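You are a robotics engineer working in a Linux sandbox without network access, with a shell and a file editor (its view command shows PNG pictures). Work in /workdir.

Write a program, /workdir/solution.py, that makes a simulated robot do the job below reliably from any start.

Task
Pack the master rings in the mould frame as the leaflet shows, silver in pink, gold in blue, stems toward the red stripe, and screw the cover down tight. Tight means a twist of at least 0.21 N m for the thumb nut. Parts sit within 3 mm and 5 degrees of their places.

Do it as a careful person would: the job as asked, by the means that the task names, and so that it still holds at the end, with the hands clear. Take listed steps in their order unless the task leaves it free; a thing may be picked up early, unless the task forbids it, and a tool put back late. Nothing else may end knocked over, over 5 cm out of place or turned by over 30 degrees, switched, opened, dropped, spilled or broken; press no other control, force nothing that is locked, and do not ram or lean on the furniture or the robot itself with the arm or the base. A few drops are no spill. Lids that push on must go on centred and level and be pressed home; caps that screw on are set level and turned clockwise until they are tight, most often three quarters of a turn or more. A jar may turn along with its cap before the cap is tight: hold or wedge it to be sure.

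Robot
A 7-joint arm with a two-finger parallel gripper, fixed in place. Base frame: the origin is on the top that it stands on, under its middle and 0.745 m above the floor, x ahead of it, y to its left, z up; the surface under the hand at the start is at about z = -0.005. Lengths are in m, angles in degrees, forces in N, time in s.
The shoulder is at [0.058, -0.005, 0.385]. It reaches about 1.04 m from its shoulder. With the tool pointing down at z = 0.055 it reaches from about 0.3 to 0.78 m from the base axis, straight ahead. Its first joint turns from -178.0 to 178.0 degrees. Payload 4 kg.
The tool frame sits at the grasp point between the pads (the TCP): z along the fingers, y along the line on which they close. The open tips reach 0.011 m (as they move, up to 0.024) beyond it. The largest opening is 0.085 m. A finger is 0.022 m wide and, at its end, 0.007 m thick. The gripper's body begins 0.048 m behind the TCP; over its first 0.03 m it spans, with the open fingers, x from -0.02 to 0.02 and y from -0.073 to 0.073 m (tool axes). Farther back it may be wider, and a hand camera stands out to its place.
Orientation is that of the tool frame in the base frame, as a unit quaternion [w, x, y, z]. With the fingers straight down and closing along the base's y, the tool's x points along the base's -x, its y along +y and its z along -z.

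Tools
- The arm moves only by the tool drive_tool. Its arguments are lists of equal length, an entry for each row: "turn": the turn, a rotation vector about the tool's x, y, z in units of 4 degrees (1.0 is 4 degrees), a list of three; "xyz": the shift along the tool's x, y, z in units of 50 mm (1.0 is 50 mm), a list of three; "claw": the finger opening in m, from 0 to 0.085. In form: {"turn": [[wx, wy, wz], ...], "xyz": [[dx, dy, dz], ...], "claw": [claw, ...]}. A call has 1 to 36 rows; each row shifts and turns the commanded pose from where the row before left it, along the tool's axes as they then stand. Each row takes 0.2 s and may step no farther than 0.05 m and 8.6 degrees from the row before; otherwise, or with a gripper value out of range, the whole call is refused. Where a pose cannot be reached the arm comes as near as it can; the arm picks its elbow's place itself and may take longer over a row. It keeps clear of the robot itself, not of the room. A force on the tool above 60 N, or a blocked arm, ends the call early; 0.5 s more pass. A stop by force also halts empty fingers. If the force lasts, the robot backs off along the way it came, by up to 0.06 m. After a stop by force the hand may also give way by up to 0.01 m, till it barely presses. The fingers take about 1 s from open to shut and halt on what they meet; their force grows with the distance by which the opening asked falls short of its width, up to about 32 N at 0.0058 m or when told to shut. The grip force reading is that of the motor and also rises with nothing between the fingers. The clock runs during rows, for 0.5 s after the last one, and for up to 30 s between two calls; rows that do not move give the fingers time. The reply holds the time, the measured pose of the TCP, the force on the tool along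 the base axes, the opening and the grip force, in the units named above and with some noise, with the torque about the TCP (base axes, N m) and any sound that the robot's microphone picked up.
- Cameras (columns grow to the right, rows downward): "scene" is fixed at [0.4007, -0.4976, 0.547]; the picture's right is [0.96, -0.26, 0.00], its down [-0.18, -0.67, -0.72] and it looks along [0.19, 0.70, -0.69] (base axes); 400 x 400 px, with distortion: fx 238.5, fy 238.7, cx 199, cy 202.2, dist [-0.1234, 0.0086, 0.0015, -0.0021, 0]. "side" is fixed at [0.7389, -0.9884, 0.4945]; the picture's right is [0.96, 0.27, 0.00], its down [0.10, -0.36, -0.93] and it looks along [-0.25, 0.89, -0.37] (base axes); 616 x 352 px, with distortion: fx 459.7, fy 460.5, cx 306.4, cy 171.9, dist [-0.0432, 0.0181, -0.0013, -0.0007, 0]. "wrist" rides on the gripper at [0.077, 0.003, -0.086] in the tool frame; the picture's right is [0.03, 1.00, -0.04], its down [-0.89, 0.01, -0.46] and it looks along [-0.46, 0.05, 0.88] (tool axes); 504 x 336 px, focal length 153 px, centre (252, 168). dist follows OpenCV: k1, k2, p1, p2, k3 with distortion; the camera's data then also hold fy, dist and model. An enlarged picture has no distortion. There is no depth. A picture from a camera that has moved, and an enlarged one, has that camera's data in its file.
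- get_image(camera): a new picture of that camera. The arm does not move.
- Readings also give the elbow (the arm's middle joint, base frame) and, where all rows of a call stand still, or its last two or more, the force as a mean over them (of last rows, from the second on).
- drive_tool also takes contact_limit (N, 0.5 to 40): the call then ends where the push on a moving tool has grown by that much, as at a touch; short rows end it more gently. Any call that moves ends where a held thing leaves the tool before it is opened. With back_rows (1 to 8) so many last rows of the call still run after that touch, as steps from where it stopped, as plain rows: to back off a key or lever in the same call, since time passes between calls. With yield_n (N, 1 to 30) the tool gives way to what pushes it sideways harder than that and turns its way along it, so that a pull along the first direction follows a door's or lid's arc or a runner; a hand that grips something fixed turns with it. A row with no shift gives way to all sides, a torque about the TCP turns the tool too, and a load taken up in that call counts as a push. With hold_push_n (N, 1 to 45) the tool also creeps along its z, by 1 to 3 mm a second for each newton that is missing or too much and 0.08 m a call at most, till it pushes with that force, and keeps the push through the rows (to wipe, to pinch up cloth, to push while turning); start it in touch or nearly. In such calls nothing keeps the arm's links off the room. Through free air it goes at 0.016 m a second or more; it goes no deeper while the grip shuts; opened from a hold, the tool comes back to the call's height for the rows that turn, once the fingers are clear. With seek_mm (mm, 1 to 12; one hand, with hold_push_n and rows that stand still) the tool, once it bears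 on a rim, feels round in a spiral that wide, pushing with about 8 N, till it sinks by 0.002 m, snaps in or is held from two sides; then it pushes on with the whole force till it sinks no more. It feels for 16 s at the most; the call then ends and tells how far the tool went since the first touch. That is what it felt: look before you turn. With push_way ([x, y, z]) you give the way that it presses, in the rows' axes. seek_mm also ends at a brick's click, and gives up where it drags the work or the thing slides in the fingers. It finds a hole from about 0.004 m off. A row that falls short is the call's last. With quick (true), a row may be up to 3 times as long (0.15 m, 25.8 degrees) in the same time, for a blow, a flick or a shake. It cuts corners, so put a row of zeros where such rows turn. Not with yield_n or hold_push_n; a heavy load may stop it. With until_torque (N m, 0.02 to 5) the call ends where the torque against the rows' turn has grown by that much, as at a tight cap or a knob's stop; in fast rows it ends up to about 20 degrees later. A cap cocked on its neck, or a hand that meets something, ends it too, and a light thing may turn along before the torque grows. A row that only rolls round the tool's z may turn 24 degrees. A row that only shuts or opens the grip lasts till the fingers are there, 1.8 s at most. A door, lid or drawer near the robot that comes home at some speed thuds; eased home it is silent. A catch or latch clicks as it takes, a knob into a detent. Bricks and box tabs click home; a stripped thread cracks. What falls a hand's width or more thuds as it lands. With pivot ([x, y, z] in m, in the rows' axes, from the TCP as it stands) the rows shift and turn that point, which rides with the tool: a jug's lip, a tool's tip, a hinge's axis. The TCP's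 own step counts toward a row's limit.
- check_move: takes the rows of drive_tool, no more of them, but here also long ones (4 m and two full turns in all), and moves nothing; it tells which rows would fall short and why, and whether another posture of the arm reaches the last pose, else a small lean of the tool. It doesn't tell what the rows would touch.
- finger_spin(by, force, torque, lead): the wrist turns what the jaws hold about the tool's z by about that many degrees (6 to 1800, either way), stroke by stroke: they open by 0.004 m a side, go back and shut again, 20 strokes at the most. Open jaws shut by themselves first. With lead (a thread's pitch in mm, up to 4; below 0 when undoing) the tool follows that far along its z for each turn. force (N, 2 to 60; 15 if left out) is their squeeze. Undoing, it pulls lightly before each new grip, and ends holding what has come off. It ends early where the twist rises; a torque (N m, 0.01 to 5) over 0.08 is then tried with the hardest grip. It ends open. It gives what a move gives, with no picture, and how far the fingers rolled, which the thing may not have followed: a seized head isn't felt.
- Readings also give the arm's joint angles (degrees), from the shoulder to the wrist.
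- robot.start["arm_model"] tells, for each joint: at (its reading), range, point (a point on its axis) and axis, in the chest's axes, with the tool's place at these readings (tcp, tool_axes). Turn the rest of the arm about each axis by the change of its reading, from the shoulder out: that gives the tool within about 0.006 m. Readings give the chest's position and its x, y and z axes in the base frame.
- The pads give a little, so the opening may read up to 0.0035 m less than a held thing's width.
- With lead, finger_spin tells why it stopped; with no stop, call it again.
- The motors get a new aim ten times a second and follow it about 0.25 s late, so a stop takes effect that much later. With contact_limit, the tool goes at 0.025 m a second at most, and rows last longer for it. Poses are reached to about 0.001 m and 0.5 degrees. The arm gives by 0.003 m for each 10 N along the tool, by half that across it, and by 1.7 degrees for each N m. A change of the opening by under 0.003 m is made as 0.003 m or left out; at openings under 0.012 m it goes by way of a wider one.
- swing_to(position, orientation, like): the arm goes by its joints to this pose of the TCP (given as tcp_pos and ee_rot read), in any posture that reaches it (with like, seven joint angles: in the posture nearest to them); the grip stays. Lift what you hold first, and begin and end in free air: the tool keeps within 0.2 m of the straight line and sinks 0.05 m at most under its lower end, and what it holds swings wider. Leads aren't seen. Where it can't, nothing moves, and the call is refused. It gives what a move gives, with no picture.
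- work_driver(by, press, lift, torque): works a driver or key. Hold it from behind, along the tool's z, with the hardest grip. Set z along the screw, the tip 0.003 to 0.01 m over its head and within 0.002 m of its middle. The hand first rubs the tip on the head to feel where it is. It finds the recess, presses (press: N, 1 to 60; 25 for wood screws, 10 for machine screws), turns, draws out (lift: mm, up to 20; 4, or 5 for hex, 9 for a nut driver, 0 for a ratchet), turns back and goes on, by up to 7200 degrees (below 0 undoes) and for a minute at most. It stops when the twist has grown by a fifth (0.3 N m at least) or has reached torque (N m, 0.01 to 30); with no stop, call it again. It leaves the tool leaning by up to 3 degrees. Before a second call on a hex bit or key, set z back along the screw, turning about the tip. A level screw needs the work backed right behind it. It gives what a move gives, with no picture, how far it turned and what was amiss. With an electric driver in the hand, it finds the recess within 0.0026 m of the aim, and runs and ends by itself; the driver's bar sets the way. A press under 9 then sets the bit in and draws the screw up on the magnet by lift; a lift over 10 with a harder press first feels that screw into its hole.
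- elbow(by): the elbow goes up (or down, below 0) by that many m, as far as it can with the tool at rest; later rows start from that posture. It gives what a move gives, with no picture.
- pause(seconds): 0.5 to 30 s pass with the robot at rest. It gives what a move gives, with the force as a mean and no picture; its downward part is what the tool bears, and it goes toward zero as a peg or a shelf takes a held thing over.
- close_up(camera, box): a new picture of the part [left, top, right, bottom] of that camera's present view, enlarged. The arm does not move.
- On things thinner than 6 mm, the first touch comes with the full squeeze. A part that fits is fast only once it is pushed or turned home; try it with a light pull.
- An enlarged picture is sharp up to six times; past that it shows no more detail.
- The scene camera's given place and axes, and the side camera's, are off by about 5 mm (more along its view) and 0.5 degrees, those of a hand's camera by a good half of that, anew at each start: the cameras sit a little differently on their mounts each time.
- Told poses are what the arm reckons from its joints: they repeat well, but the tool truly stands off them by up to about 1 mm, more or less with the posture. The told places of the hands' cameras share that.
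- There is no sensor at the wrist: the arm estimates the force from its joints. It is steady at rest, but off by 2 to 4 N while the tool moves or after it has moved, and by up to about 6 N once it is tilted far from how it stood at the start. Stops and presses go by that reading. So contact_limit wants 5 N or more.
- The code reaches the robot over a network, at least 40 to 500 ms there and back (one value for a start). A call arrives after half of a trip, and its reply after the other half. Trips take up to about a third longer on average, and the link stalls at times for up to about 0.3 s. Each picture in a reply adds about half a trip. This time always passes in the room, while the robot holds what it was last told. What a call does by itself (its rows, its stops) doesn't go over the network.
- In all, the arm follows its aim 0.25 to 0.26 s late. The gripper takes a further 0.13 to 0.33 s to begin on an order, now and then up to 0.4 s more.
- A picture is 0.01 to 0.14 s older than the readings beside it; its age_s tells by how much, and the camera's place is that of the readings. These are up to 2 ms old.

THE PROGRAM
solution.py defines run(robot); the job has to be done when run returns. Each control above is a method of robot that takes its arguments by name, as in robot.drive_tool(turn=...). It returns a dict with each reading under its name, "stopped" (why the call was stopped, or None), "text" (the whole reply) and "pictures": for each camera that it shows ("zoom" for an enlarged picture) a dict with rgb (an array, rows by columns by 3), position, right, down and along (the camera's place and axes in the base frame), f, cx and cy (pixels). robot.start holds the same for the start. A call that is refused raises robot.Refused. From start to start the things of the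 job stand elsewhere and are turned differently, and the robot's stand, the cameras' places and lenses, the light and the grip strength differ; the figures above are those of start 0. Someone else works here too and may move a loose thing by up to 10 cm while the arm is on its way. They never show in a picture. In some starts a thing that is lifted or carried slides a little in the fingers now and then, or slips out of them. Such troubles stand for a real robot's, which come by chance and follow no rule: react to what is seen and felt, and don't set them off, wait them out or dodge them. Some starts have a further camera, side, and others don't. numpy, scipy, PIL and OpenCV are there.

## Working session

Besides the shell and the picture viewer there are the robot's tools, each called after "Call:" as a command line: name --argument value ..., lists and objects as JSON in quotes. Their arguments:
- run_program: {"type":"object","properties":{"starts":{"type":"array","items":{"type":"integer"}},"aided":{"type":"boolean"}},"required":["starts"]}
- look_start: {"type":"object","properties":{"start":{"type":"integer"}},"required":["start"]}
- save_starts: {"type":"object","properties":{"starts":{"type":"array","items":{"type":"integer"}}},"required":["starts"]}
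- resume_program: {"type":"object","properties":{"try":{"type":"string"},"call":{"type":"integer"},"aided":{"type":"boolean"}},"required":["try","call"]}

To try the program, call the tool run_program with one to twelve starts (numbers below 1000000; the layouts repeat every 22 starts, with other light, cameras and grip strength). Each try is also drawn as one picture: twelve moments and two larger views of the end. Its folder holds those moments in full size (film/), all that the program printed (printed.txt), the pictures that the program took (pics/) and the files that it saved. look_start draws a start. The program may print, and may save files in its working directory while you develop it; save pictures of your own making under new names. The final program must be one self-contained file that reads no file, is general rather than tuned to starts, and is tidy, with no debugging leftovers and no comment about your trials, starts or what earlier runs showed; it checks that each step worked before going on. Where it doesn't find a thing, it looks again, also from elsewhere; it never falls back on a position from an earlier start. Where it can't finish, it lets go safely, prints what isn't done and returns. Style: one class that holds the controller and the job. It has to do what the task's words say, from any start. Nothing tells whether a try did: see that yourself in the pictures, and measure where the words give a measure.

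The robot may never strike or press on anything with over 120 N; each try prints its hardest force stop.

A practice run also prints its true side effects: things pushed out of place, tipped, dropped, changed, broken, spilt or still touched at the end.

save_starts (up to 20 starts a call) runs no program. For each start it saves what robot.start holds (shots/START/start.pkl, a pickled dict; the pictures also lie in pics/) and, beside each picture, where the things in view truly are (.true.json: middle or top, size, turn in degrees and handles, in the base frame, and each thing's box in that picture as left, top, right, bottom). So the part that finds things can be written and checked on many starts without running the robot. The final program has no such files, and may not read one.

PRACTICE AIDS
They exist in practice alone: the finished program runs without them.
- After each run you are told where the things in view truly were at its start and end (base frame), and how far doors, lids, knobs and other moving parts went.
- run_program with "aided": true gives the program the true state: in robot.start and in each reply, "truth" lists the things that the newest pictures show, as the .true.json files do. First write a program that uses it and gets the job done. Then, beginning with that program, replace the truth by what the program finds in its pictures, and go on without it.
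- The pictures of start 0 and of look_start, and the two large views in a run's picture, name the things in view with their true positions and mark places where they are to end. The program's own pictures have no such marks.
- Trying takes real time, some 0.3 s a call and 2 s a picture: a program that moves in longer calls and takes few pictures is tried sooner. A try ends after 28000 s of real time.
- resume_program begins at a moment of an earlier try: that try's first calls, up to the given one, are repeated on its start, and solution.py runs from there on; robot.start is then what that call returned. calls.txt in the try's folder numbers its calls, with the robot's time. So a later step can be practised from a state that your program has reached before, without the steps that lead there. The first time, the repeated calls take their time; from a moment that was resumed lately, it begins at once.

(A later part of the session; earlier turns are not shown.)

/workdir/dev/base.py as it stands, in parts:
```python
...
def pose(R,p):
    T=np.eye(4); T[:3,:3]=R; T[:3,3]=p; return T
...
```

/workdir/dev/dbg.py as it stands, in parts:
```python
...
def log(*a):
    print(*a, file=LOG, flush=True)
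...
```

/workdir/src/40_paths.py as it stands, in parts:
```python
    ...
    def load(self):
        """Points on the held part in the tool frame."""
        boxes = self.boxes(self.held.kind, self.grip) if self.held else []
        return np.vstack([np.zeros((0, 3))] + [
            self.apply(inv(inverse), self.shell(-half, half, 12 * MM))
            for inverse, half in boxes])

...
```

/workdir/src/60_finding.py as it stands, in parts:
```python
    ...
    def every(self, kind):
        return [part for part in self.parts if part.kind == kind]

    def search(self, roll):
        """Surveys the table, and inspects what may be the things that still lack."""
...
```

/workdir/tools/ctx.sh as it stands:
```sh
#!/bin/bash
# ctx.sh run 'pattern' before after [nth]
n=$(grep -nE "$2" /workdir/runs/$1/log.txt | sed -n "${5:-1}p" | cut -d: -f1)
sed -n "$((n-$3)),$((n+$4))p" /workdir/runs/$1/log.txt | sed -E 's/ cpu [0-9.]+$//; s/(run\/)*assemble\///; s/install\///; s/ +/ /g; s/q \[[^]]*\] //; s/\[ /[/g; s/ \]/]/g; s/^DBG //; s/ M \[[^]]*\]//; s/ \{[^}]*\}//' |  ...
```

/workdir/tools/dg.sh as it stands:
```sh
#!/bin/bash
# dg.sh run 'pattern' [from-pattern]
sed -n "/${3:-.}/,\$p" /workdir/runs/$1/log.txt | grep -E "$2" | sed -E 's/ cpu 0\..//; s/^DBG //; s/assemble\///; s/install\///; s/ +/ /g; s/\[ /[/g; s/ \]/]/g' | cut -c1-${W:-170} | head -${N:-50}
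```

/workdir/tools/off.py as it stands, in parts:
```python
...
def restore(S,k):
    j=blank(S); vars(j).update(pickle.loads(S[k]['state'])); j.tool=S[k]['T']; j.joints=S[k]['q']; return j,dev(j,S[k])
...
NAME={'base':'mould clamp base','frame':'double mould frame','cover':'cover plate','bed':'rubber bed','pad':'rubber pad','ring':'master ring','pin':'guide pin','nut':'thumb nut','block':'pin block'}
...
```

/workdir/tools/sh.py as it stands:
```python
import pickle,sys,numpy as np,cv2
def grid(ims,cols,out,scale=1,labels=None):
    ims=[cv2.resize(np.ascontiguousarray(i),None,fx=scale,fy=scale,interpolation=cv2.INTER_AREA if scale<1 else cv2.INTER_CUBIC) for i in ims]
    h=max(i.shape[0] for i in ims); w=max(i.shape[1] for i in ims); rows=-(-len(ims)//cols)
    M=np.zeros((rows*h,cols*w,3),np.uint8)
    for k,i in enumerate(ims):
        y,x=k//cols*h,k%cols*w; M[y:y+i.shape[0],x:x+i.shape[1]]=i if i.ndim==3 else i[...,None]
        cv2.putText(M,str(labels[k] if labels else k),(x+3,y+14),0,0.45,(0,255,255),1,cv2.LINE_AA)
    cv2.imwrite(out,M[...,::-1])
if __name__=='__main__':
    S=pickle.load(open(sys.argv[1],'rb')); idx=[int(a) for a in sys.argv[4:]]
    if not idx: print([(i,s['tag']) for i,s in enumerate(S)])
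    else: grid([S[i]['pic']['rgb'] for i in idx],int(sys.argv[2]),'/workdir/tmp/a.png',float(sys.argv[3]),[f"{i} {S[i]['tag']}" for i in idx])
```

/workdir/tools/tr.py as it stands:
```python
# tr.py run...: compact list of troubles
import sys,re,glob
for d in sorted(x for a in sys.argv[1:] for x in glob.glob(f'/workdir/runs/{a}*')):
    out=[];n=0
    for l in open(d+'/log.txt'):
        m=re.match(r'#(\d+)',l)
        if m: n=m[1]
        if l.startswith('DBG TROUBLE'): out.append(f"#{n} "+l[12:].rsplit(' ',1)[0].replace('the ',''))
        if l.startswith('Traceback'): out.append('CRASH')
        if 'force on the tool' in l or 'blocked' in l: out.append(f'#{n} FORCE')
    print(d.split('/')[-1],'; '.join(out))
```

```bash
cd /workdir && sed -i "s/'force on the tool' in l/'passed its limit' in l/" tools/tr.py && W=150 tools/ctx.sh 022_start44 'TROUBLE the bed' 4 0 1; W=150 tools/ctx.sh 022_start44 'TROUBLE the bed' 7 0 2; echo; W=150 tools/ctx.sh 022_start50 'TROUBLE the bed' 4 0 1;  W=150 tools/ctx.sh 022_start50 'TROUBLE the bed' 4 0 2;  W=150 tools/ctx.sh 022_start50 'TROUBLE the bed' 4 0 3; echo; W=150 tools/ctx.sh 022_start51 'TROUBLE the bed' 4 0 1; echo;  W=150 tools/ctx.sh 022_start53 'TROUBLE the bed' 4 0 1; W=150 tools/ctx.sh 022_start44 'TROUBLE the pad' 4 0 1
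```

```text
#469 t727.1 fetch/pick/settle 4 [272.5 204.7 23.4] F [-0.2, -0.7, 1.3] gap 55.6 0.1 
#470 t728.5 fetch/pick/settle 4 [271.3 204.5 23.8] F [-1.1, -0.6, 0.3] gap 55.6 0.1 
#471 t730.3 fetch/pick/set_claw 2 [271.3 204.8 25.6] F [-1.4, -0.6, 4.2] gap 41.6 9.0 
#472 t732.2 fetch/pick/lift 5 [271.4 205.5 59.] F [-2.3, -0.5, -1.0] gap 39.6 0.0 stopped in row 5: the held thing left the tool; the commanded pose i
TROUBLE the bed slipped out of the fingers fetch/pick/lift/move/follow/note
#509 t789.3 fetch/pick/settle 4 [272.5 204.1 23.6] F [-1.3, -1.2, 2.5] gap 55.6 0.0 
#510 t791.4 fetch/pick/set_claw 2 [272.1 203.9 26.] F [-1.3, -1.4, 5.5] gap 41.2 10.5 
#511 t793.1 fetch/pick/lift 5 [272.1 204.1 58.9] F [-1.7, 0.0, -1.1] gap 40.5 7.3 
#512 shot 131 place/check_grip/look
check_grip bed 0.62 d [0.5 0. 0.5] [-0.1 0.4 -0.5] TRUE [-1.3 0.2 -1.5] yaw 0.1 tilt 0/0
#513 t795.4 place/close_in/face/try_travel 3 [272.1 203.9 102.7] F [-1.7, -0.8, -0.6] gap 40.5 7.1 
#514 t798.2 place/close_in/face/try_travel/swing 0 [328.8 166.2 122.6] F [-2.4, 1.2, 0.2] gap 38.4 0.1 the held thing left the tool; the commanded pos
TROUBLE the bed slipped out of the fingers place/close_in/face/try_travel/swing/note

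#542 t846.0 place/settle 4 [410.2 -75.2 61.6] F [0.4, -1.3, -1.1] gap 41.3 5.0 
#543 t847.4 place/settle 4 [410.8 -74.7 60.9] F [1.0, -1.0, 0.3] gap 41.3 4.8 
#544 t849.0 place/settle 4 [411. -75.2 61.4] F [-0.6, -2.1, -0.7] gap 41.3 5.4 
#545 t851.3 place/feel 13 [407.9 -76.5 51.9] F [-3.3, -3.6, 2.4] gap 30.7 1.8 stopped in row 8: the force on the tool changed by as much as was aske
TROUBLE the bed slipped out of the fingers place/feel/move/follow/note
#602 t942.0 fetch/pick/settle 4 [306.3 387.2 27.7] F [0.6, -1.2, -1.0] gap 54.8 0.1 
#603 t943.4 fetch/pick/settle 4 [306.2 387.4 27.6] F [0.6, -0.8, -0.8] gap 54.8 0.1 
#604 t944.8 fetch/pick/set_claw 2 [306. 387.5 28.8] F [-0.1, -2.0, 3.2] gap 42.0 9.3 
#605 t946.3 fetch/pick/lift 5 [305.2 387.1 62.4] F [-0.2, -1.2, -0.3] gap 39.5 0.0 stopped in row 5: the held thing left the tool; the commanded pose 
TROUBLE the bed slipped out of the fingers fetch/pick/lift/move/follow/note
#651 shot 150 place/check_grip/look
check_grip bed 0.70 d [0.4 -0.1 0.6] [0.1 0.4 1.] TRUE [0.1 0.9 -0.6] yaw 1.3 tilt 0/0
#652 t1011.1 place/close_in/face/try_travel 4 [307.5 342.8 104.5] F [0.9, -0.7, -1.4] gap 40.8 5.6 
#653 t1012.9 place/close_in/face/try_travel/swing 0 [371.6 262.8 118.5] F [-0.6, 0.2, -2.1] gap 38.7 0.0 the held thing left the tool; the commanded p
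TROUBLE the bed slipped out of the fingers place/close_in/face/try_travel/swing/note

#398 t675.3 place/close_in/face/try_travel 2 [329.1 159.3 162.4] F [0.2, 0.6, -1.1] gap 41.3 6.2 
#399 shot 119 place/close_in/sight/look
sight frame None r0.015 [427.8 145.1 24.8] 80.0 [1. nan 1. 1.]
#400 t677.6 place/close_in/try_travel 5 [419.7 178. 72.1] F [0.8, -0.6, -0.1] gap 39.5 0.0 
TROUBLE the bed slipped out of the fingers place/close_in/try_travel/move/follow/note

#427 shot 119 place/check_grip/look
check_grip bed 0.75 d [0.2 -0.1 0.2] [-0. 0.1 0.2] TRUE [0.6 0.1 -0.8] yaw 0.0 tilt 0/0
#428 t684.3 place/close_in/face/try_travel 9 [475. 291.8 263.] F [-0.2, 0.4, -0.3] gap 44.3 5.2 
#429 t686.5 place/close_in/face/try_travel/swing 0 [493.6 261.7 261.9] F [-0.9, -0.2, -0.3] gap 42.5 0.1 the held thing left the tool; the commanded p
TROUBLE the bed slipped out of the fingers place/close_in/face/try_travel/swing/note
#1428 t2095.8 fetch/pick/settle 4 [270.1 205.8 18.8] F [-0.6, 0.0, 0.9] gap 54.5 0.0 
#1429 t2097.2 fetch/pick/settle 4 [270.5 206.2 19.3] F [-1.1, 0.8, 0.6] gap 54.5 0.1 
#1430 t2099.1 fetch/pick/set_claw 2 [270.4 206.1 19.3] F [-0.9, 0.7, 0.8] gap 42.8 17.7 
#1431 t2100.8 fetch/pick/lift 5 [270.3 206.1 54.2] F [-1.2, 0.0, -1.6] gap 42.0 0.2 
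TROUBLE the pad slipped out of the fingers fetch/pick/lift/move/follow/note
```

```bash
cd /workdir && N=44 W=150 tools/dg.sh 022_start44 'DBG (check_grip|close_in|confirm|probe)|place/feel' '^#594' | sed -E 's/q \[[^]]*\] //; s/ M \[[^]]*\]//; s/\{[^}]*\}//; s/stopped.*//'
```

```text
#594 t926.5 place/feel 13  [338.6 -96.7 47.9] F [-2.3, 0.1, 2.2] gap 40.5 6.2 stop
probe 0.49
confirm bed [0.4 0.3 0.] TRUE [0.6 -0. 0.] yaw -0.0 tilt 0/0
close_in ring [499.6 29.2 21.4] -96.8 TRUE [-0.2 -0.5 0.5] yaw -0.2 tilt 0/0
check_grip ring 0.92 d [0.2 0.2 -0.1] [-0.1 1.6 -0.3] TRUE [-0.4 -0.1 0.2] yaw 0.4 tilt 0/2
close_in frame [333.4 -130.2 25.1] 57.0 TRUE [-0.1 0.5 0.7] yaw -0.0 tilt 0/0
check_grip ring 0.74 d [0. 0. 0.] [0. 1.2 0.2] TRUE [0.1 -0.8 0.6] yaw 0.4 tilt 2/1
#650 t1014.6 place/feel 7  [308.8 -149.5 43.8] F [-1.6, 0.1, 0.7] gap 21.1 45.2 stop
check_grip ring 0.86 d [0.3 -0.2 -0.2] [-0. 1.5 0.5] TRUE [-0.2 -0.3 0.9] yaw 0.4 tilt 3/2
#662 t1030.2 place/feel 6  [308.8 -151. 44.1] F [-2.6, -1.9, 1.3] gap 21.1 45.0 stop
check_grip ring 0.83 d [0.2 -0. -0.2] [-0. 0.1 0.1] TRUE [-1.4 -0. 1.9] yaw 0.5 tilt 4/0
#669 t1038.8 place/feel 7  [308.8 -149.4 43.8] F [-1.9, 0.1, 1.1] gap 21.1 45.4 stopp
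check_grip ring 0.84 d [0.1 0. -0.2] [-0. 0.3 -0.] TRUE [-1.4 -0.4 1.8] yaw 0.9 tilt 5/0
#680 t1053.0 place/feel 7  [307.9 -149.6 43.9] F [0.9, -0.2, 1.1] gap 21.1 44.9 stopp
check_grip ring 0.86 d [0.2 0.1 -0.3] [-0. -0.2 -0.1] TRUE [-1.5 -0.1 1.9] yaw 0.7 tilt 5/1
#686 t1060.0 place/feel 7  [308.3 -150.7 44.] F [-2.7, -0.4, 0.5] gap 21.1 44.7 stopp
check_grip ring 0.74 d [0.2 0.1 -0.2] [-0. 0.3 -0.] TRUE [-1.3 -0.8 1.4] yaw 0.9 tilt 5/0
#694 t1070.2 place/feel 7  [308.9 -150.3 43.7] F [-2.6, 1.3, 2.0] gap 21.1 44.8 sto
check_grip ring 0.77 d [0.2 0. -0.2] [0. 0.5 -0.1] TRUE [-1.4 -0.8 2.1] yaw 0.8 tilt 5/0
#705 t1084.5 place/feel 7  [309.7 -148.7 44.2] F [-1.1, -1.7, 1.2] gap 21.1 44.7 sto
check_grip ring 0.78 d [-0. 0.1 0.] [0. 1.8 -0.1] TRUE [-1. -0.9 1.7] yaw 0.7 tilt 3/2
#712 t1092.9 place/feel 7  [308.8 -149.1 44.5] F [-1.0, 0.2, 0.0] gap 21.1 44.8 s
check_grip ring 0.84 d [-0.3 0. 0.1] [0. 0.9 -0.] TRUE [-1.5 -0.3 2.5] yaw 0.8 tilt 4/1
#721 t1103.9 place/feel 7  [308.3 -150.5 44.4] F [-3.1, 0.3, 0.4] gap 21.1 44.5 st
check_grip ring 0.73 d [0. -0. -0.] [0. -0.1 -0.] TRUE [-1.3 -0.2 2.] yaw 1.0 tilt 5/0
#726 t1109.5 place/feel 7  [308.6 -151.5 44.2] F [-1.9, 0.8, 1.0] gap 21.1 44.6 sto
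check_grip ring 0.77 d [-0. 0.1 -0.] [0. -0.1 -0.4] TRUE [-0.9 -0.7 1.3] yaw -0.2 tilt 4/0
#730 t1113.7 place/feel 7  [310.5 -151.9 44.5] F [-1.4, -0.5, 3.6] gap 21.1 45.2 
check_grip ring 0.79 d [0.1 -0. -0.1] [0. 0.3 0.1] TRUE [-1.4 -0.8 2.2] yaw -0.1 tilt 4/0
#739 t1125.0 place/feel 7  [311.1 -150.3 44.6] F [-1.3, -0.8, 1.4] gap 21.1 45.2 sto
check_grip ring 0.92 d [-0. -0.1 0.] [0. -0. 0.2] TRUE [-1.7 0.1 2.] yaw 0.4 tilt 18/21
close_in frame [333.3 -129.8 25.1] 57.0 TRUE [-0.3 0.2 0.7] yaw -0.0 tilt 0/0
check_grip ring 0.87 d [0. -0.1 0.] [-0. 0.3 -0.2] TRUE [-1.8 -0.2 1.6] yaw -0.3 tilt 4/0
#768 t1166.7 place/feel 7  [309.7 -150.5 44.3] F [-2.1, 0.4, 0.2] gap 21.1 44.6 st
check_grip ring 0.95 d [-0. -0. -0.1] [-0. 0.4 0.5] TRUE [-1.2 -0.8 2.1] yaw 0.4 tilt 4/1
#779 t1180.5 place/feel 7  [309.7 -150.3 44.3] F [-1.8, -0.2, 0.3] gap 21.1 45.3 s
check_grip ring 0.79 d [-0.1 0.1 0.] [0. -0.1 0.1] TRUE [-1. -0.7 1.6] yaw 1.1 tilt 5/0
#789 t1194.1 place/feel 7  [310.5 -150. 44.2] F [-2.8, -0.9, 2.1] gap 21.1 44.5 sto
check_grip ring 0.79 d [-0.1 0. 0.1] [-0. 0.7 -0.1] TRUE [-0.8 -0.3 1.7] yaw 0.9 tilt 4/1
#798 t1206.8 place/feel 7  [309.9 -150.2 44.5] F [-1.6, -0.9, 0.9] gap 21.1 44.4 st
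check_grip ring 0.78 d [-0. -0.2 -0.] [-0. -0.4 -0.3] TRUE [-0.9 -0.3 1.4] yaw 0.5 tilt 5/1
#805 t1215.2 place/feel 7  [309.8 -151.4 44.5] F [-1.2, -0.6, 3.6] gap 21.1 45.3 st
check_grip ring 0.84 d [-0.1 -0. 0.1] [-0.1 0.7 -0.1] TRUE [-1.3 -0.3 1.7] yaw -0.2 tilt 4/1
#818 t1232.0 place/feel 7  [310.9 -150.6 44.6] F [-0.8, 0.4, 1.5] gap 21.1 45.5 sto
```

```bash
cd /workdir && cat > tools/lg.sh <<'E'
#!/bin/bash
# lg.sh run from to 'pattern'
sed -n "/^#$2 /,/^#$3 /p" /workdir/runs/$1/log.txt | grep -E "${4:-.}" | sed -E 's/ cpu [0-9.]+$//; s/(run\/)*assemble\///; s/install\///; s/ +/ /g; s/q \[[^]]*\] //; s/\[ /[/g; s/ \]/]/g; s/^DBG //; s/ M \[[^]]*\]//; s/ \{[^}]*\}//; s/stopped in row/STOP/; s/: the force on.*//; s/ t[0-9.]+ / /' | cut -c1-${W:-140} | head -${N:-50}
E
chmod +x tools/lg.sh; tools/lg.sh 022_start45 640 690 'DBG|feel|shot|set_claw'; echo; tools/lg.sh 022_start45 836 950 'DBG|feel|set_claw'
```

```text
#650 fetch/pick/set_claw 2 [677.3 -320.6 28.4] F [0.5, -1.7, -0.2] gap 46.1 9.3 
#652 shot 153 place/check_grip/look
check_grip pad 1.00 d [-0.4 -0.2 0.4] [-0. 0.8 0.] TRUE [1.4 0.3 -1.5] yaw 0.5 tilt 0/1
#659 shot 154 place/close_in/sight/look
sight frame None r0.015 [337.9 -100.1 24.7] 40.8 [1. nan 1. 1.]
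#661 shot 155 place/close_in/sight/look
sight frame None r0.015 [338.4 -100.8 24.7] 40.7 [1. nan 1. 1.]
measure frame [338.1 -100.4 24.7] 40.7 True TRUE [0.2 0.4 -0.3] yaw 0.3 tilt 0/0
close_in frame [338.4 -100.8 24.7] 40.7 TRUE [0.2 0.9 -0.3] yaw 0.3 tilt 0/0
#662 shot 156 place/check_grip/look
check_grip pad 0.97 d [-0.3 -0.4 0.3] [0.1 -0.3 0.5] TRUE [1. 0.6 -2.1] yaw 0.7 tilt 1/1
#673 place/feel 8 [324.6 -134.1 46.5] F [1.0, -2.7, 0.9] gap 45.6 18.4 STOP 6
#674 place/release/set_claw 2 [324.6 -134.1 46.5] F [1.0, -3.1, -0.2] gap 50.8 0.0 
place pad done
#677 confirm/probe/set_claw 2 [314.4 -122.5 93.2] F [0.6, -2.0, -1.4] gap 0.0 14.3 
#678 confirm/probe/feel 7 [313.1 -122.2 60.7] F [-0.1, -1.0, 1.0] gap 0.0 14.6 
#679 confirm/probe/feel 25 [313.1 -121.7 50.1] F [-1.2, -0.3, 2.5] gap 0.0 13.8 STOP 15
#682 confirm/probe/feel 17 [313.1 -121.8 50.4] F [-0.4, -2.4, 3.1] gap 0.0 14.2 STOP 7
probe 1.78
#689 shot 157 confirm/sight/look
sight frame None r0.015 [338. -100.3 24.7] 40.8 [1. nan 1. 0.85]
confirm pad [0.3 1.4 0.] TRUE [-0.1 2.1 4.] yaw 0.2 tilt 6/0
choose_hold cover yaw -105 tilt -20 direct True
#690 fetch/pick/set_claw 2 [322.6 -63.2 158.2] F [-0.6, -1.1, -2.5] gap 36.0 0.0 

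#836 place/feel 16 [344.1 -112.3 60.4] F [1.9, -2.8, -0.9] gap 24.0 23.6 STOP 14
check_grip cover 0.62 d [2.4 0.1 -0.] [0. 0.9 0.6] TRUE [-2.8 -0.3 1.1] yaw 0.8 tilt 4/1
#840 place/feel 15 [344.1 -112.1 59.9] F [2.0, -3.1, -1.2] gap 24.0 23.4 STOP 15
#841 place/release/set_claw 2 [344.1 -112.1 59.8] F [2.2, -2.1, -1.1] gap 28.4 0.1 
place cover done
sight cover None r0.010 [338.6 -99.9 30.9] 40.8 [0.8 nan]
sight cover None r0.020 [338.6 -99.9 32.4] 40.4 [0.87 0.57]
measure cover [338.5 -100. 32.] 40.5 True TRUE [0.2 1.1 1.3] yaw -0.5 tilt 4/0
TROUBLE the cover does not sit in its place confirm
#851 withdraw/set_claw 2 [382.8 38.5 165.9] F [0.5, -3.4, 1.6] gap 28.4 0.0 
sight base None r0.020 [339. -100.2 5.8] -139.4 [0.73 1. nan 0.62]
sight base None r0.020 [338.2 -101.1 5.8] -139.6 [0.59 0.98 nan 0.67]
measure base [338.6 -100.6 5.8] -139.5 True TRUE [0.7 -0.1 -0.2] yaw 0.5 tilt 0/0
find_again base True [338.6 -100.6 5.8] -139.5
sight cover None r0.020 NONE TRUE [0.2 1.1 1.3] yaw -0.5 tilt 4/0
sight cover None r0.020 [339.3 -100.9 32.] 40.6 [0.88 nan]
sight cover None r0.020 NONE TRUE [0.3 2.3 1.3] yaw -0.6 tilt 4/0
sight cover None r0.130 [338.5 -99.4 33.9] 40.3 [1. 1.]
sight cover None r0.020 [338.6 -99.9 32.7] 40.4 [0.86 0.64]
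measure cover [338.6 -99.8 33.] 40.3 True TRUE [0. 1. 0.4] yaw -0.3 tilt 4/0
find_again cover True [338.6 -99.8 33.] 40.3
sight cover None r0.010 [338.8 -100. 33.4] 40.3 [0.89 nan]
sight cover None r0.020 NONE TRUE [0. 1.2 -0.] yaw -0.3 tilt 4/0
sight cover None r0.020 [337.8 -99.2 33.6] 40.4 [0.53 0.78]
measure cover [338.4 -99.9 33.] 40.4 True TRUE [0.3 0.9 0.3] yaw -0.4 tilt 4/0
TROUBLE the cover does not sit in its place confirm
#899 withdraw/set_claw 2 [331.4 -88.5 169.5] F [-0.2, -1.4, -1.6] gap 28.4 0.1 
sight base None r0.020 [338.5 -100.9 5.8] -139.6 [0.99 1. nan 1.]
sight base None r0.020 [339. -100.9 5.8] -139.3 [0.71 0.68 nan 0.75]
measure base [338.8 -100.9 5.8] -139.5 True TRUE [0.7 -0.4 -0.2] yaw 0.5 tilt 0/0
find_again base True [338.8 -100.9 5.8] -139.5
sight cover None r0.020 [338.6 -100. 31.9] 40.4 [0.89 nan]
sight cover None r0.020 [338.5 -99.1 36.9] 40.4 [0.87 0.52]
measure cover [338.6 -100.1 34.2] 40.4 True TRUE [0.3 1.2 -0.9] yaw -0.4 tilt 4/0
find_again cover True [338.6 -100.1 34.2] 40.4
choose_hold cover yaw 0 tilt 0 direct True
#923 fetch/pick/set_claw 2 [416.6 -55.5 150.9] F [-0.1, -3.8, -1.7] gap 35.2 0.1 
sight cover None r0.015 [338.6 -100.2 32.7] 40.4 [0.87 nan]
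sight cover None r0.015 [338.9 -100.5 32.7] 40.4 [0.97 nan]
measure cover [338.7 -100.3 32.7] 40.3 True TRUE [0.3 1.5 0.6] yaw -0.3 tilt 4/0
close_in cover [338.9 -100.5 32.7] 40.4 TRUE [0.3 1.7 0.6] yaw -0.4 tilt 4/0
#933 fetch/pick/feel 6 [339.2 -100.2 63.9] F [1.7, -2.4, -0.5] gap 35.2 0.1 
#934 fetch/pick/set_claw 2 [338.5 -100.1 64.1] F [0.2, -0.3, 0.5] gap 23.6 23.3 
check_grip cover 0.81 d [-0.1 0.5 0.1] [-0.4 -1.1 -0.1] TRUE [0.3 0.5 -0.5] yaw 0.5 tilt 1/1
sight base None r0.015 [338.5 -101.1 5.8] -139.4 [0.87 1. nan 1.]
sight base None r0.015 NONE TRUE [0.3 -0.4 -0.2] yaw 0.4 tilt 0/0
sight base None r0.015 [338.2 -100.9 5.8] -139.4 [0.8 1. nan 1.]
sight base None r0.020 [339.3 -103.9 5.8] -137.5 [0.66 nan nan 0.5]
measure base [338.3 -101.4 5.8] -139.2 False TRUE [-0.1 -0.5 -0.2] yaw 0.2 tilt 0/0
TROUBLE the base is not where it was place/close_in
```

```bash
cd /workdir && cat > tools/stat.py <<'E'
# first in-grip error after each pick, with the error of the measurement before it
import sys,re,glob,numpy as np
for kind in sys.argv[2:]:
  for d in sorted(glob.glob(f'/workdir/runs/{sys.argv[1]}*')):
    out=[];last=None
    try: L=open(d+'/log.txt').readlines()
    except: continue
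    for l in L:
        m=re.match(rf'DBG (close_in|check_grip) {kind} .*TRUE \[([^\]]*)\] yaw (\S+) tilt (\S+)',l)
        if not m: continue
        v=np.array(m[2].split(),float)
        if m[1]=='close_in': last=v
        elif last is not None: out.append(f"z{last[2]:+.1f}>({v[0]:+.1f},{v[1]:+.1f},{v[2]:+.1f})t{m[4]}"); last=None
    if out: print(kind,d[-7:].replace('start',''),' '.join(out))
E
python3 tools/stat.py '02[12]' pad bed ring; python3 - <<'E'
import pickle,numpy as np
for n in range(22,32):
    T=pickle.load(open(f'/workdir/data/truth{n}.pkl','rb'))
    b=next(t for t in T if t['name']=='mould clamp base'); u=b['size'][0]/184; tb=b['centre'][2]-b['size'][2]/2
    print(n,round(u*1e3,3),[(k[-4:],[round((t['centre'][2]+t['size'][2]/2-tb)*1e3,1) for t in T if t['name']==k]) for k in ('rubber pad','master ring','wooden block')])
E
```

```text
pad 45 z+0.6>(-0.2,-0.6,-0.2)t0/0 z+1.2>(-0.7,-0.2,-1.1)t0/0
pad 49 z+0.7>(+0.8,-0.9,-0.9)t0/0 z+1.0>(-0.9,-0.9,-1.4)t0/0
pad 44 z+0.8>(-1.1,-0.1,-0.9)t0/0 z+1.1>(-0.1,-0.4,-0.6)t0/0
pad 45 z+0.7>(-0.6,+0.3,-0.7)t0/0 z+1.0>(+1.4,+0.3,-1.5)t0/1
pad 50 z+0.3>(-1.0,+1.2,+0.4)t0/0 z-0.1>(+0.5,+0.6,+0.7)t0/0
pad 51 z+0.7>(+0.6,-0.4,-0.7)t0/0 z+0.3>(-0.0,-0.1,-0.1)t0/0
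pad 55 z+1.2>(-0.1,+0.4,+0.2)t0/0 z+0.6>(-0.2,+0.0,-0.3)t0/0
bed 45 z-0.3>(+0.0,-0.5,-0.6)t0/0 z+0.0>(-0.9,-0.9,+0.6)t0/0
bed 49 z-0.2>(-0.4,-0.4,-0.1)t0/1 z-0.2>(+0.2,-0.2,-0.3)t0/0
bed 50 z-0.6>(-0.9,+1.9,+0.5)t0/0
bed 53 z+0.4>(+0.4,+0.5,-0.5)t0/0
bed 44 z-0.1>(-0.9,-0.1,-1.1)t0/0 z-0.1>(-1.3,+0.2,-1.5)t0/0 z-0.6>(-0.2,+0.2,-1.1)t0/0
bed 45 z+0.2>(+0.1,+0.2,-0.7)t0/0 z-0.3>(-0.5,-0.2,-0.0)t0/0
bed 50 z-0.7>(-0.3,+1.2,+0.2)t0/0 z-0.2>(+0.1,+0.9,-0.6)t0/0 z-0.2>(+0.0,+1.7,-0.6)t0/0
bed 51 z-0.6>(+0.2,-0.0,-0.7)t0/0 z-0.6>(-0.3,-0.8,-0.9)t0/0
bed 53 z+0.2>(+0.6,+0.1,-0.8)t0/0 z-0.8>(-1.6,-0.2,+1.3)t35/36 z-0.0>(+0.2,-0.1,-0.3)t0/1
bed 55 z-1.1>(-0.3,-0.2,+0.5)t0/0 z-0.3>(-0.5,+0.3,-0.9)t0/0
ring 45 z+0.7>(+0.9,-0.1,-1.1)t0/2 z+0.7>(+0.6,+0.1,-0.2)t0/2
ring 49 z+0.2>(-0.5,+0.7,-0.8)t0/3 z+0.9>(+1.1,+0.2,-1.7)t0/2
ring 44 z+0.5>(-0.4,-0.1,+0.2)t0/2 z+0.7>(-0.5,-0.4,-0.0)t0/2 z+1.0>(-0.3,+0.2,-0.4)t180/2 z+0.6>(-0.1,+0.3,-0.2)t0/2
ring 45 z+0.7>(+0.5,-0.2,-1.2)t0/2 z+0.8>(+0.5,+0.1,-0.2)t0/1
ring 50 z-0.7>(+0.6,+0.5,-0.2)t0/1 z+0.2>(-0.1,+1.3,+0.2)t0/0 z-0.7>(+1.0,+1.4,+0.1)t0/1 z-1.4>(+0.5,+0.8,-0.8)t10/9
ring 51 z+0.5>(-0.3,-0.0,+0.3)t0/1 z+0.9>(+0.0,+0.6,-0.4)t0/0
ring 53 z+0.5>(-0.5,+0.5,+0.6)t1/1
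ring 55 z-0.9>(-0.9,+0.6,+1.6)t0/1 z+0.2>(+0.4,-0.4,-0.4)t0/0
22 0.962 [(' pad', [18.0, 18.0]), ('ring', [27.0, 27.0]), ('lock', [])]
23 1.027 [(' pad', [18.0, 18.0]), ('ring', [25.0, 25.0]), ('lock', [])]
24 1.0 [(' pad', [19.0, 19.0]), ('ring', [25.0, 25.0]), ('lock', [12.5])]
25 0.995 [(' pad', [18.0, 18.0]), ('ring', [24.0, 24.0]), ('lock', [12.0])]
26 0.967 [(' pad', [17.0, 17.0]), ('ring', [24.0, 24.0]), ('lock', [11.0])]
27 0.967 [(' pad', [17.5, 17.5]), ('ring', [25.5, 25.5]), ('lock', [11.5])]
28 0.967 [(' pad', [18.0, 18.0]), ('ring', [24.0, 24.0]), ('lock', [])]
29 0.973 [(' pad', [18.5, 18.5]), ('ring', [26.5, 26.5]), ('lock', [])]
30 0.967 [(' pad', [17.5, 17.5]), ('ring', [27.5, 27.5]), ('lock', [])]
31 0.978 [(' pad', [17.5, 17.5]), ('ring', [27.5, 27.5]), ('lock', [])]
```

```bash
cd /workdir && for s in 44 45 50 51 53 55; do tools/dg.sh 022_start$s 'DBG calibrate'; done; N=30 W=110 tools/lg.sh 022_start50 280 480 'DBG (close_in|check_grip|confirm)|place/feel'; N=12 W=110 tools/lg.sh 022_start50 731 800 'DBG (close_in|check_grip|confirm|probe)|place/feel'
```

```text
calibrate True unit 0.9614 table -5.05 corr [2.45 0.14 0.73] [-0.09 0.06 0.08] [332.6 -129.4 7.4] 57.2
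calibrate True unit 1.0285 table -7.57 corr [-0.46 3.62 1.43] [-0.39 -0.05 0.07] [338.2 -100.7 5.8] -139.5
calibrate True unit 0.9652 table -2.15 corr [0.83 -0.09 4.94] [-0.04 -0.02 0.29] [391.3 -104.5 10.4] -152.0
calibrate True unit 0.9727 table -5.75 corr [3.08 0.9 0.41] [-0.3 -0.2 0.23] [427. 145.9 6.9] -100.3
calibrate True unit 1.0317 table -3.61 corr [-0.87 -1.01 1.17] [-0.09 0.03 -0.27] [501.5 -165.7 9.8] -29.5
calibrate True unit 0.9627 table -3.97 corr [-0.68 0.76 2.59] [0.26 0.11 -0.25] [491.5 157.5 8.5] -16.5
close_in pin [504.8 46.9 38.6] 0.0 TRUE [-0.8 0.1 0.] yaw 0.0 tilt 0/0
check_grip pin 1.00 d [-0.7 -0.5 0.1] [0.3 0.7 -0.] TRUE [-0.3 -0.1 0.4] yaw 0.0 tilt 1/1
close_in base [391.5 -104.5 10.4] -151.9 TRUE [1.1 -1.1 0.1] yaw -0.1 tilt 0/0
check_grip pin 1.00 d [-0.2 -0. 0.1] [-0. 0.2 0.] TRUE [-0.5 0.2 -0.4] yaw 0.0 tilt 1/0
#307 place/feel 7 [409.5 -136.8 52.6] F [-0.2, 0.2, -0.6] gap 7.5 26.9 STOP 7
confirm pin [0. 0. 0.] TRUE [1.2 -0.5 0.1] yaw 0.0 tilt 0/0
close_in pin [477.8 73.3 39.7] 0.0 TRUE [-0.8 -0.3 -1.1] yaw 0.0 tilt 0/0
check_grip pin 1.00 d [-0.2 -0.5 -0.1] [-0.3 0.5 0.] TRUE [-0.7 -0.2 1.3] yaw 0.0 tilt 0/1
close_in base [391.6 -104.5 10.4] -151.9 TRUE [1.2 -1.2 0.1] yaw -0.1 tilt 0/0
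check_grip pin 1.00 d [-0.1 -0. 0.1] [0. 0.1 -0.] TRUE [-1. 0.2 0.3] yaw 0.0 tilt 1/0
#344 place/feel 7 [375.3 -74. 52.9] F [0.4, -0.4, 1.5] gap 7.5 27.1 STOP 7
confirm pin [0. 0. 0.] TRUE [0.7 -0.5 0.1] yaw 0.0 tilt 0/0
close_in frame [293.9 22.7 14.8] 40.4 TRUE [-0.5 0.9 0.1] yaw -0.4 tilt 0/0
check_grip frame 0.97 d [0. -0.5 -0.6] [0.1 -0. -0.1] TRUE [0.8 -0.3 0.9] yaw -0.4 tilt 0/0
close_in base [391.5 -104.5 10.4] -151.9 TRUE [1. -1.2 0.1] yaw -0.1 tilt 0/0
check_grip frame 0.44 d [0. 0. 0.] [-0. 0. 0.] TRUE [-0.3 1.7 6.3] yaw -0.2 tilt 1/0
#385 place/feel 24 [389.8 -103.1 43.8] F [2.0, -2.2, -2.6] gap 16.8 26.8 STOP 21
check_grip frame 0.43 d [0. 0. 0.] [-0. 0. 0.] TRUE [-1.4 0.4 6.6] yaw -0.0 tilt 0/0
#394 place/feel 23 [390.2 -103.1 43.8] F [1.1, -0.7, -2.8] gap 16.8 26.7 STOP 20
check_grip frame 0.43 d [0. 0. 0.] [-0. 0. 0.] TRUE [-1.1 1.5 6.2] yaw -0.0 tilt 0/0
#405 place/feel 24 [390.1 -103.8 44.] F [3.4, -0.1, -3.7] gap 16.8 26.6 STOP 20
check_grip frame 0.43 d [0. 0. 0.] [-0. 0. 0.] TRUE [-1.1 0.7 6.6] yaw -0.2 tilt 0/0
#415 place/feel 23 [390.8 -104.1 43.9] F [0.0, -1.2, -2.7] gap 16.8 27.1 STOP 20
check_grip frame 0.45 d [0. 0. 0.] [-0. 0. 0.] TRUE [-1.2 0.9 6.7] yaw -0.0 tilt 0/0
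#422 place/feel 24 [390.6 -103.4 44.] F [1.4, -0.8, -3.4] gap 16.8 26.7 STOP 21
check_grip frame 0.43 d [0. 0. 0.] [-0. 0. 0.] TRUE [-1.4 1.3 6.9] yaw -0.0 tilt 0/0
#429 place/feel 23 [390. -102.9 46.8] F [1.4, -1.1, -2.2] gap 16.8 26.7 STOP 18
check_grip frame 0.32 d [0. 0. 0.] [-0. 0. 0.] TRUE [-1.6 1.3 9.4] yaw -0.0 tilt 0/0
#442 place/feel 24 [390.1 -104.8 76.7] F [1.5, 0.9, -4.5] gap 16.8 27.1 STOP 3
check_grip frame 0.28 d [0. 0. 0.] [-0. 0. 0.] TRUE [-1.8 1.2 9.6] yaw -0.0 tilt 1/0
#731 place/feel 13 [357.8 -103.7 50.8] F [-0.2, -0.4, -1.7] gap 42.5 1.3 STOP 8
probe 0.30
confirm bed [0.1 -0. 0.] TRUE [1.2 -1.2 0.1] yaw -0.2 tilt 0/0
close_in ring [584.7 -195.5 22.6] 153.0 TRUE [0.5 0.7 -0.7] yaw 0.0 tilt 0/0
check_grip ring 0.95 d [-0. -0.5 -0.1] [0. 0.8 0.2] TRUE [0.6 0.5 -0.2] yaw 0.3 tilt 0/1
close_in frame [391.6 -102.9 28.2] -152.8 TRUE [0.6 -0.2 -0.3] yaw -0.2 tilt 0/0
check_grip ring 0.89 d [0.1 -0. -0.1] [0. 0.1 -0.1] TRUE [-1.1 1.3 0.1] yaw 0.6 tilt 1/0
#776 place/feel 7 [422.9 -98.9 46.9] F [1.0, 0.1, -0.6] gap 21.3 27.4 STOP 4
check_grip ring 0.80 d [0.2 0.1 -0.5] [0. -0.1 0.3] TRUE [-1. 0.6 -0.4] yaw 0.0 tilt 6/0
#781 place/feel 7 [423.1 -98.6 46.6] F [1.7, -0.7, -2.0] gap 21.3 26.6 STOP 4
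check_grip ring 0.95 d [0.2 0.1 -0.5] [-0. -1.5 0.3] TRUE [-1.3 1.7 0.7] yaw 1.0 tilt 6/2
#789 place/feel 7 [422.2 -98.8 46.4] F [1.4, -0.5, 0.0] gap 21.3 27.0 STOP 4
```

```bash
cd /workdir && cat > tools/slides.py <<'E'
import sys,re,glob,numpy as np
for d in sorted(glob.glob(f'/workdir/runs/{sys.argv[1]}*')):
    try: L=open(d+'/log.txt').readlines()
    except: continue
    last=np.zeros(3);n=0
    for l in L:
        m=re.match(r'#(\d+)( shot \d+)?',l)
        if m: n=m[0]
        if 'choose_hold' in l: last=np.zeros(3)
        m=re.match(rf'DBG check_grip .*TRUE \[([^\]]*)\] yaw (\S+) tilt (\S+)',l)
        if not m: continue
        v=np.array(m[1].split(),float); dd=np.array(re.search(r'd \[([^\]]*)\]',l)[1].split(),float)
        if np.linalg.norm(v+dd-last)>2.4: print(d[-11:],n,re.sub(' +',' ',l[15:].rsplit('cpu')[0]))
        last=v
E
python3 tools/slides.py '02[12]'; N=14 W=110 tools/lg.sh 022_start44 1690 1750 'DBG (close_in|check_grip|confirm|choose)|place/feel';N=14 W=110 tools/lg.sh 022_start44 1900 1925 'DBG (close_in|check_grip|confirm|choose)|place/feel'; N=30 W=110 tools/lg.sh 022_start53 580 632 'DBG (close_in|check_grip|confirm|choose|TROU)|place/feel|place [0-9]'
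```

```text
022_start44 #1749 shot 293 nut 0.72 d [2.7 0.2 0.7] [0. 2.9 0. ] TRUE [-4.3 0.2 4.5] yaw 0.0 tilt 0/3 
022_start50 #378 shot 113 frame 0.44 d [0. 0. 0.] [-0. 0. 0.] TRUE [-0.3 1.7 6.3] yaw -0.2 tilt 1/0 
022_start50 #431 shot 119 frame 0.32 d [0. 0. 0.] [-0. 0. 0.] TRUE [-1.6 1.3 9.4] yaw -0.0 tilt 0/0 
022_start50 #1523 shot 275 cover 0.79 d [-3.2 0. 0.5] [-0. -0.1 -0.4] TRUE [ 0.1 0. -0.1] yaw 0.3 tilt 0/0 
022_start50 #1710 shot 292 nut 0.98 d [ 0.2 -0.6 -0.1] [-0.1 -0.2 0. ] TRUE [-1.8 0.2 1.9] yaw 0.0 tilt 0/0 
confirm nut [0. 0. 0.] TRUE [0.2 0.2 0.5] yaw 0.0 tilt 0/0
choose_hold nut yaw 0 tilt 0 direct True
close_in nut [715.2 -237.4 8.7] 0.0 TRUE [-0.2 0.4 0.3] yaw 0.0 tilt 0/0
check_grip nut 0.98 d [0.5 0.2 -0.4] [0.1 -0.4 -0.] TRUE [-0.8 -0.5 0.3] yaw 0.0 tilt 0/0
close_in base [332.4 -129.4 7.4] 57.2 TRUE [0.7 -0.3 0.1] yaw -0.2 tilt 0/0
check_grip nut 0.92 d [1.1 0.1 0.7] [-0. 1.6 -0.] TRUE [-2.3 -0.8 1.5] yaw 0.0 tilt 0/2
#1721 place/feel 8 [291.9 -189.7 77.9] F [-2.0, -0.6, 0.7] gap 27.2 44.8 STOP 3
check_grip nut 0.94 d [-0.5 -0. 0.4] [-0.1 1. 0.] TRUE [-2.2 -0.4 1.4] yaw 0.0 tilt 0/1
#1734 place/feel 8 [292.4 -189.6 78.] F [-1.3, 0.3, 1.2] gap 27.2 44.8 STOP 3
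check_grip nut 0.96 d [-0.4 -0.1 0.3] [-0.1 0.6 -0.] TRUE [-1.2 -0.2 1.1] yaw 0.0 tilt 0/0
#1747 place/feel 8 [294.1 -191.1 72.8] F [0.1, -1.8, -2.1] gap 27.2 44.8 STOP 5
check_grip nut 0.72 d [2.7 0.2 0.7] [0. 2.9 0.] TRUE [-4.3 0.2 4.5] yaw 0.0 tilt 0/3
#1902 place/feel 8 [300.7 -195. 76.7] F [-2.4, -0.3, 0.9] gap 27.2 44.7 STOP 4
check_grip nut 0.94 d [-0.1 -0. 0.1] [0. 0.3 -0.] TRUE [-1.8 -0.8 1.1] yaw 0.0 tilt 0/0
#1911 place/feel 8 [301.7 -196.7 76.7] F [-1.9, -0.3, 0.9] gap 27.2 45.3 STOP 4
check_grip nut 0.96 d [-0.1 -0. 0.1] [0. 0.2 -0.] TRUE [-1.5 -0.5 1.2] yaw 0.0 tilt 0/0
#1916 place/feel 8 [303.3 -197.1 67.8] F [-2.6, 0.3, 1.4] gap 27.2 45.2 STOP 8
close_in ring [656.5 -101.9 21.6] -45.2 TRUE [-0.3 -0.3 0.5] yaw 0.2 tilt 0/0
check_grip ring 0.83 d [0.3 -0.2 -0.1] [-0. 0.7 -0.1] TRUE [-0.5 0.5 0.6] yaw 0.3 tilt 1/1
close_in frame [501.8 -165.3 28.8] -29.1 TRUE [0. 0.4 -0.3] yaw 0.1 tilt 0/0
check_grip ring 0.88 d [0.8 -0.1 0.] [0. -0.3 -0.9] TRUE [-1.5 0.1 2.1] yaw -1.0 tilt 5/0
#611 place/feel 7 [478.9 -138.3 49.2] F [0.8, -0.7, 1.8] gap 22.9 33.9 STOP 3
#612 place 1 [479. -137.9 53.] F [0.6, -0.6, 0.0] gap 22.9 33.8 
check_grip ring 0.94 d [0.1 0.4 0.] [-0. 0.8 -0.9] TRUE [-1.5 0.4 2.2] yaw -1.8 tilt 3/1
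#618 place/feel 7 [479.4 -138.6 48.9] F [0.9, -1.0, 1.8] gap 22.9 33.3 STOP 3
#619 place 1 [479.1 -138.7 53.8] F [0.4, -0.7, 0.4] gap 22.9 33.5 
check_grip ring 0.94 d [0. -0.4 -0.2] [-0. 0.6 0.3] TRUE [-2.3 0.2 3.1] yaw -1.5 tilt 4/1
TROUBLE the ring slipped out of the fingers place/settle/follow/note
```

```bash
cd /workdir && cat > tools/touch.py <<'E'
# heights of the finger tips over bed top (ring) or frame top (bed, pad) at each touch, then the probes
import sys,re,glob,numpy as np
for kind in sys.argv[2:]:
 for d in sorted(glob.glob(f'/workdir/runs/{sys.argv[1]}*')):
    try: L=open(d+'/log.txt').readlines()
    except: continue
    out=[];k=None
    for l in L:
        m=re.match(r'DBG calibrate True unit (\S+) table (\S+)',l)
        if m: u,top=float(m[1]),float(m[2])+13*float(m[1])
        m=re.match(r'DBG check_grip (\w+)',l)
        if m: k=m[1]
        if k!=kind: continue
        m=re.match(r'#(\d+).*place/feel .*?\} \[([^\]]*)\].* F \[([^\]]*)\]',l)
        if m: out.append(f"{float(m[2].split()[2])-24-top-u*(11.5 if k=='ring' else 18.4):.1f}")
        if l.startswith('DBG probe'): out.append('p'+l.split()[2][:-1])
        m=re.match(r'DBG confirm \w+ (\[[^\]]*\]) TRUE (\[[^\]]*\])',l)
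        if m: out.append(re.sub(r'\[ *| *\]','|',re.sub(' +',' ',m[1]+m[2]))+';')
    if out: print(kind,d[-11:].replace('start',''),' '.join(out))
E
python3 tools/touch.py '02[12]' ring pad bed
```

```text
ring 021_45 0.6 p0.1 |0.5 -0.3 0.||0.5 0.1 -0.5|; 0.7 p0.0 |-0.1 0.3 0.||-0.6 0.7 -0.5|;
ring 021_49 1.8 0.9 p0.1 |0.2 -0.7 0.||-0. -0.6 0.2|; 1.1 p0.2 |-0.1 0.3 0.||-0.4 1.1 0.2|;
ring 022_44 1.3 1.6 1.3 1.4 1.5 1.2 1.7 2.0 1.9 1.7 2.0 2.1 1.8 1.8 1.7 2.0 2.0 2.1 2.7 2.6 2.8 2.8 2.7 2.7 1.1 p0.5 p0.2 p0.4 p0.3 |0.7 0.4 0.||1. 0.2 0.4|; 2.5 1.4 2.5 2.0 1.0 p0.2 p0.2 p0.4 |-1.2 -0.1 0.||-0.9 0.9 0.4|;
ring 022_45 0.7 p0.1 |0.7 0.4 0.||1. 0.5 -0.5|; 0.8 p-0.0 |-0.2 0.2 0.||-0.6 0.7 -0.5|;
ring 022_50 1.4 1.1 0.9 1.1 1.0 1.1 1.6 1.5 0.9 1.3 0.7 1.0 1.3 1.2 1.0 0.9 0.8 0.9 1.2 1.1 1.2 1.4 1.2 1.2 3.5 3.8 2.6 p0.5 |0.2 -0.6 0.||1.1 -1.2 -0.6|; 2.7 1.7 p3.4 p4.4 2.0 2.0 p2.2 p0.2 |0.8 0.7 0.||1.9 0.3 -0.6|;
ring 022_51 1.5 p0.0 |0.6 0. 0.||0.6 -0.3 -0.2|; 2.8 1.7 p0.1 |0.3 -0.4 0.||-0.1 -1.2 -0.2|;
ring 022_53 3.5 3.2
ring 022_55 2.5 2.7 2.6 2.3 1.7 2.7 2.7 2.8 2.4 1.4 p0.2 |-1. -0.3 0.||-1.8 -0.5 0.3|; 0.8 p-0.0 |-0.2 0.5 0.||-0.1 1. 0.3|;
pad 021_45 -1.4 p-0.2 |0. 0.6 0.||0.3 -0.5 -0.|; -2.2 p-0.1 |0.2 0.4 0.||-0.2 -0.6 -0.|;
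pad 021_49 -1.8 p-0.0 |0.5 0.7 0.||-0.9 -0.1 0.1|; -0.4 p-0.1 |0.3 0.3 0.||-0.4 0.2 0.1|;
pad 022_44 -1.2 p-0.0 |0.4 -0.6 0.||0.4 0.5 0.3|; -1.4 p0.1 |-0.5 -0.5 0.||-0.2 0.1 0.3|;
pad 022_45 -1.4 p-0.1 |0.3 0.6 0.||-0.5 0.1 -0.|; -2.2 p1.7 |0.3 1.4 0.||-0.1 2.1 4.|;
pad 022_50 -1.5 p0.1 |0.7 0.8 0.||0.9 0.5 0.3|; -1.6 p0.1 |-0.5 0.5 0.||1. -0.2 0.3|;
pad 022_51 -2.0 p-0.0 |0.4 0.8 0.||-0.4 -0.5 -0.3|; -2.0 p-0.2 |0.2 0.4 0.||-0.6 0.4 -0.3|;
pad 022_55 -1.9 p-0.2 |0.3 0.5 0.||0. 0.1 0.2|; -1.8 p-0.3 |-0.2 0.4 0.||0.1 0.3 0.2|;
bed 021_45 -1.7 p0.0 |-0.4 0.4 0.||-0.2 0.9 0.3|; -1.7 p0.0 |-0.2 0.4 0.||-0.4 0.8 0.3|;
bed 021_49 -1.5 p0.2 |0.1 -0.1 -0.||0.5 0.4 -0.2|; -1.2 p0.1 |-0.6 0.6 -0.||-0.1 1.3 -0.2|;
bed 021_50 -1.1
bed 021_53 -0.6
bed 022_44 -1.1 p0.3 |0.1 -0.3 0.||0.6 0.1 0.|; -1.2 p0.4 |0.4 0.3 0.||0.6 -0. 0.|;
bed 022_45 -1.7 p0.1 |-0.4 -0.2 -0.||-0.7 0.1 0.3|; -2.2 p0.0 |0. 0.3 -0.||-0.2 0.8 0.3|;
bed 022_50 -0.3 p-0.1 |0.3 -0.3 0.||1.6 -0.8 0.1|; -1.4 p0.3 |0.1 -0. 0.||1.2 -1.2 0.1|;
bed 022_51 p0.1 |-0.5 0. 0.||-1.1 -0.8 0.5|; -1.3 p0.0 |-0.1 -0.1 0.||-0.2 -0.5 0.5|;
bed 022_53 2.3 p0.0 |-0.3 -0. 0.||-0.1 -0.7 0.3|; -1.4 p0.1 |0.1 0.4 0.||0.4 0.5 0.3|;
bed 022_55 -1.3 p0.1 |-0. 0.4 -0.||0.1 -0. -0.1|; -1.1 p0.1 |-0.1 0.5 -0.||-0.5 -0.1 -0.1|;
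```

```bash
cd /workdir && tools/lg.sh 022_start44 1009 1011 'DBG|shot'; tools/lg.sh 022_start44 1224 1225 'DBG|shot'; tools/lg.sh 022_start45 936 949 'shot'; cat tools/show.py
```

```text
#1010 shot 196 confirm/sight/look
sight frame None r0.015 NONE TRUE [-1.5 1.4 11.7] yaw -0.3 tilt 0/0
TROUBLE the frame is not where it was confirm
#1224 shot 228 confirm/sight/look
sight frame None r0.015 NONE TRUE [0.9 1. 11.7] yaw -0.3 tilt 0/0
TROUBLE the frame is not where it was confirm
#936 shot 200 place/check_grip/look
#938 shot 201 place/close_in/sight/look
#940 shot 202 place/close_in/sight/look
#946 shot 203 place/close_in/inspect/sight/look
#948 shot 204 place/close_in/inspect/sight/look
# show.py cols scale run:shot[:kind] ...   overlays the job's belief for held part / given kind
import sys; sys.path.insert(0,'/workdir/tools')
from off import *
C={}; ims=[]; lab=[]
for a in sys.argv[3:]:
    a=a.split(':')
    if a[0]: run=a[0]
    if run not in C: C={run:pickle.load(open(glob.glob(f'/workdir/runs/{run}')[0]+'/shots.pkl','rb'))}
    S=C[run]; j,v=restore(S,int(a[1])); sc=float(sys.argv[2]); im=cv2.resize(v.rgb.astype(np.uint8),None,fx=sc,fy=sc,interpolation=cv2.INTER_CUBIC if sc>1 else cv2.INTER_AREA)
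    for kind in a[2:]:
        if kind=='held': overlay(j,v,j.held.kind,j.tool_in(v)@j.grip,im,j.held,sc)
        for p in j.every(kind):
            if p is not j.held: overlay(j,v,kind,p.pose,im,p,sc)
    ims.append(im); lab.append(run[-2:]+':'+a[1])
grid(ims,int(sys.argv[1]),'/workdir/tmp/a.png',1,lab)
```

```bash
cd /workdir && cat > tmp/t9.py <<'E'
import sys; sys.path.insert(0,'/workdir/tools')
from off import *
S=pickle.load(open('/workdir/runs/022_start44/shots.pkl','rb'))
for k in (193,194,195,196,201,228):
    j,v=restore(S,k); f=j.every('frame')[0]
    print(k,S[k]['who'][-30:],f.pose[:3,3],f.seat[:3,3],[(t['centre'],t['tilt']) for t in S[k]['truth'] if t['name']==NAME['frame']])
E
python3 tmp/t9.py; python3 tools/show.py 3 0.9 022_start44:196:frame :228:frame :195:frame 022_start45:201:base :202:base :204:base
```

```text
193 tall/place/close_in/sight/look [ 0.333 -0.129  0.025] [0.    0.    0.018] [([0.334, -0.129, 0.017], 0)]
194 tall/place/close_in/sight/look [ 0.334 -0.129  0.025] [0.    0.    0.018] [([0.334, -0.129, 0.017], 0)]
195 /install/place/check_grip/look [ 0.334 -0.13   0.025] [0.    0.    0.018] [([0.334, -0.129, 0.017], 0)]
196 ble/install/confirm/sight/look [ 0.334 -0.13   0.025] [0.    0.    0.018] [([0.332, -0.13, 0.028], 0)]
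201 ble/install/confirm/sight/look [ 0.332 -0.13   0.025] [0.    0.    0.018] [([0.332, -0.13, 0.028], 0)]
228 ble/install/confirm/sight/look [ 0.333 -0.13   0.025] [0.    0.    0.018] [([0.333, -0.129, 0.028], 0)]
```

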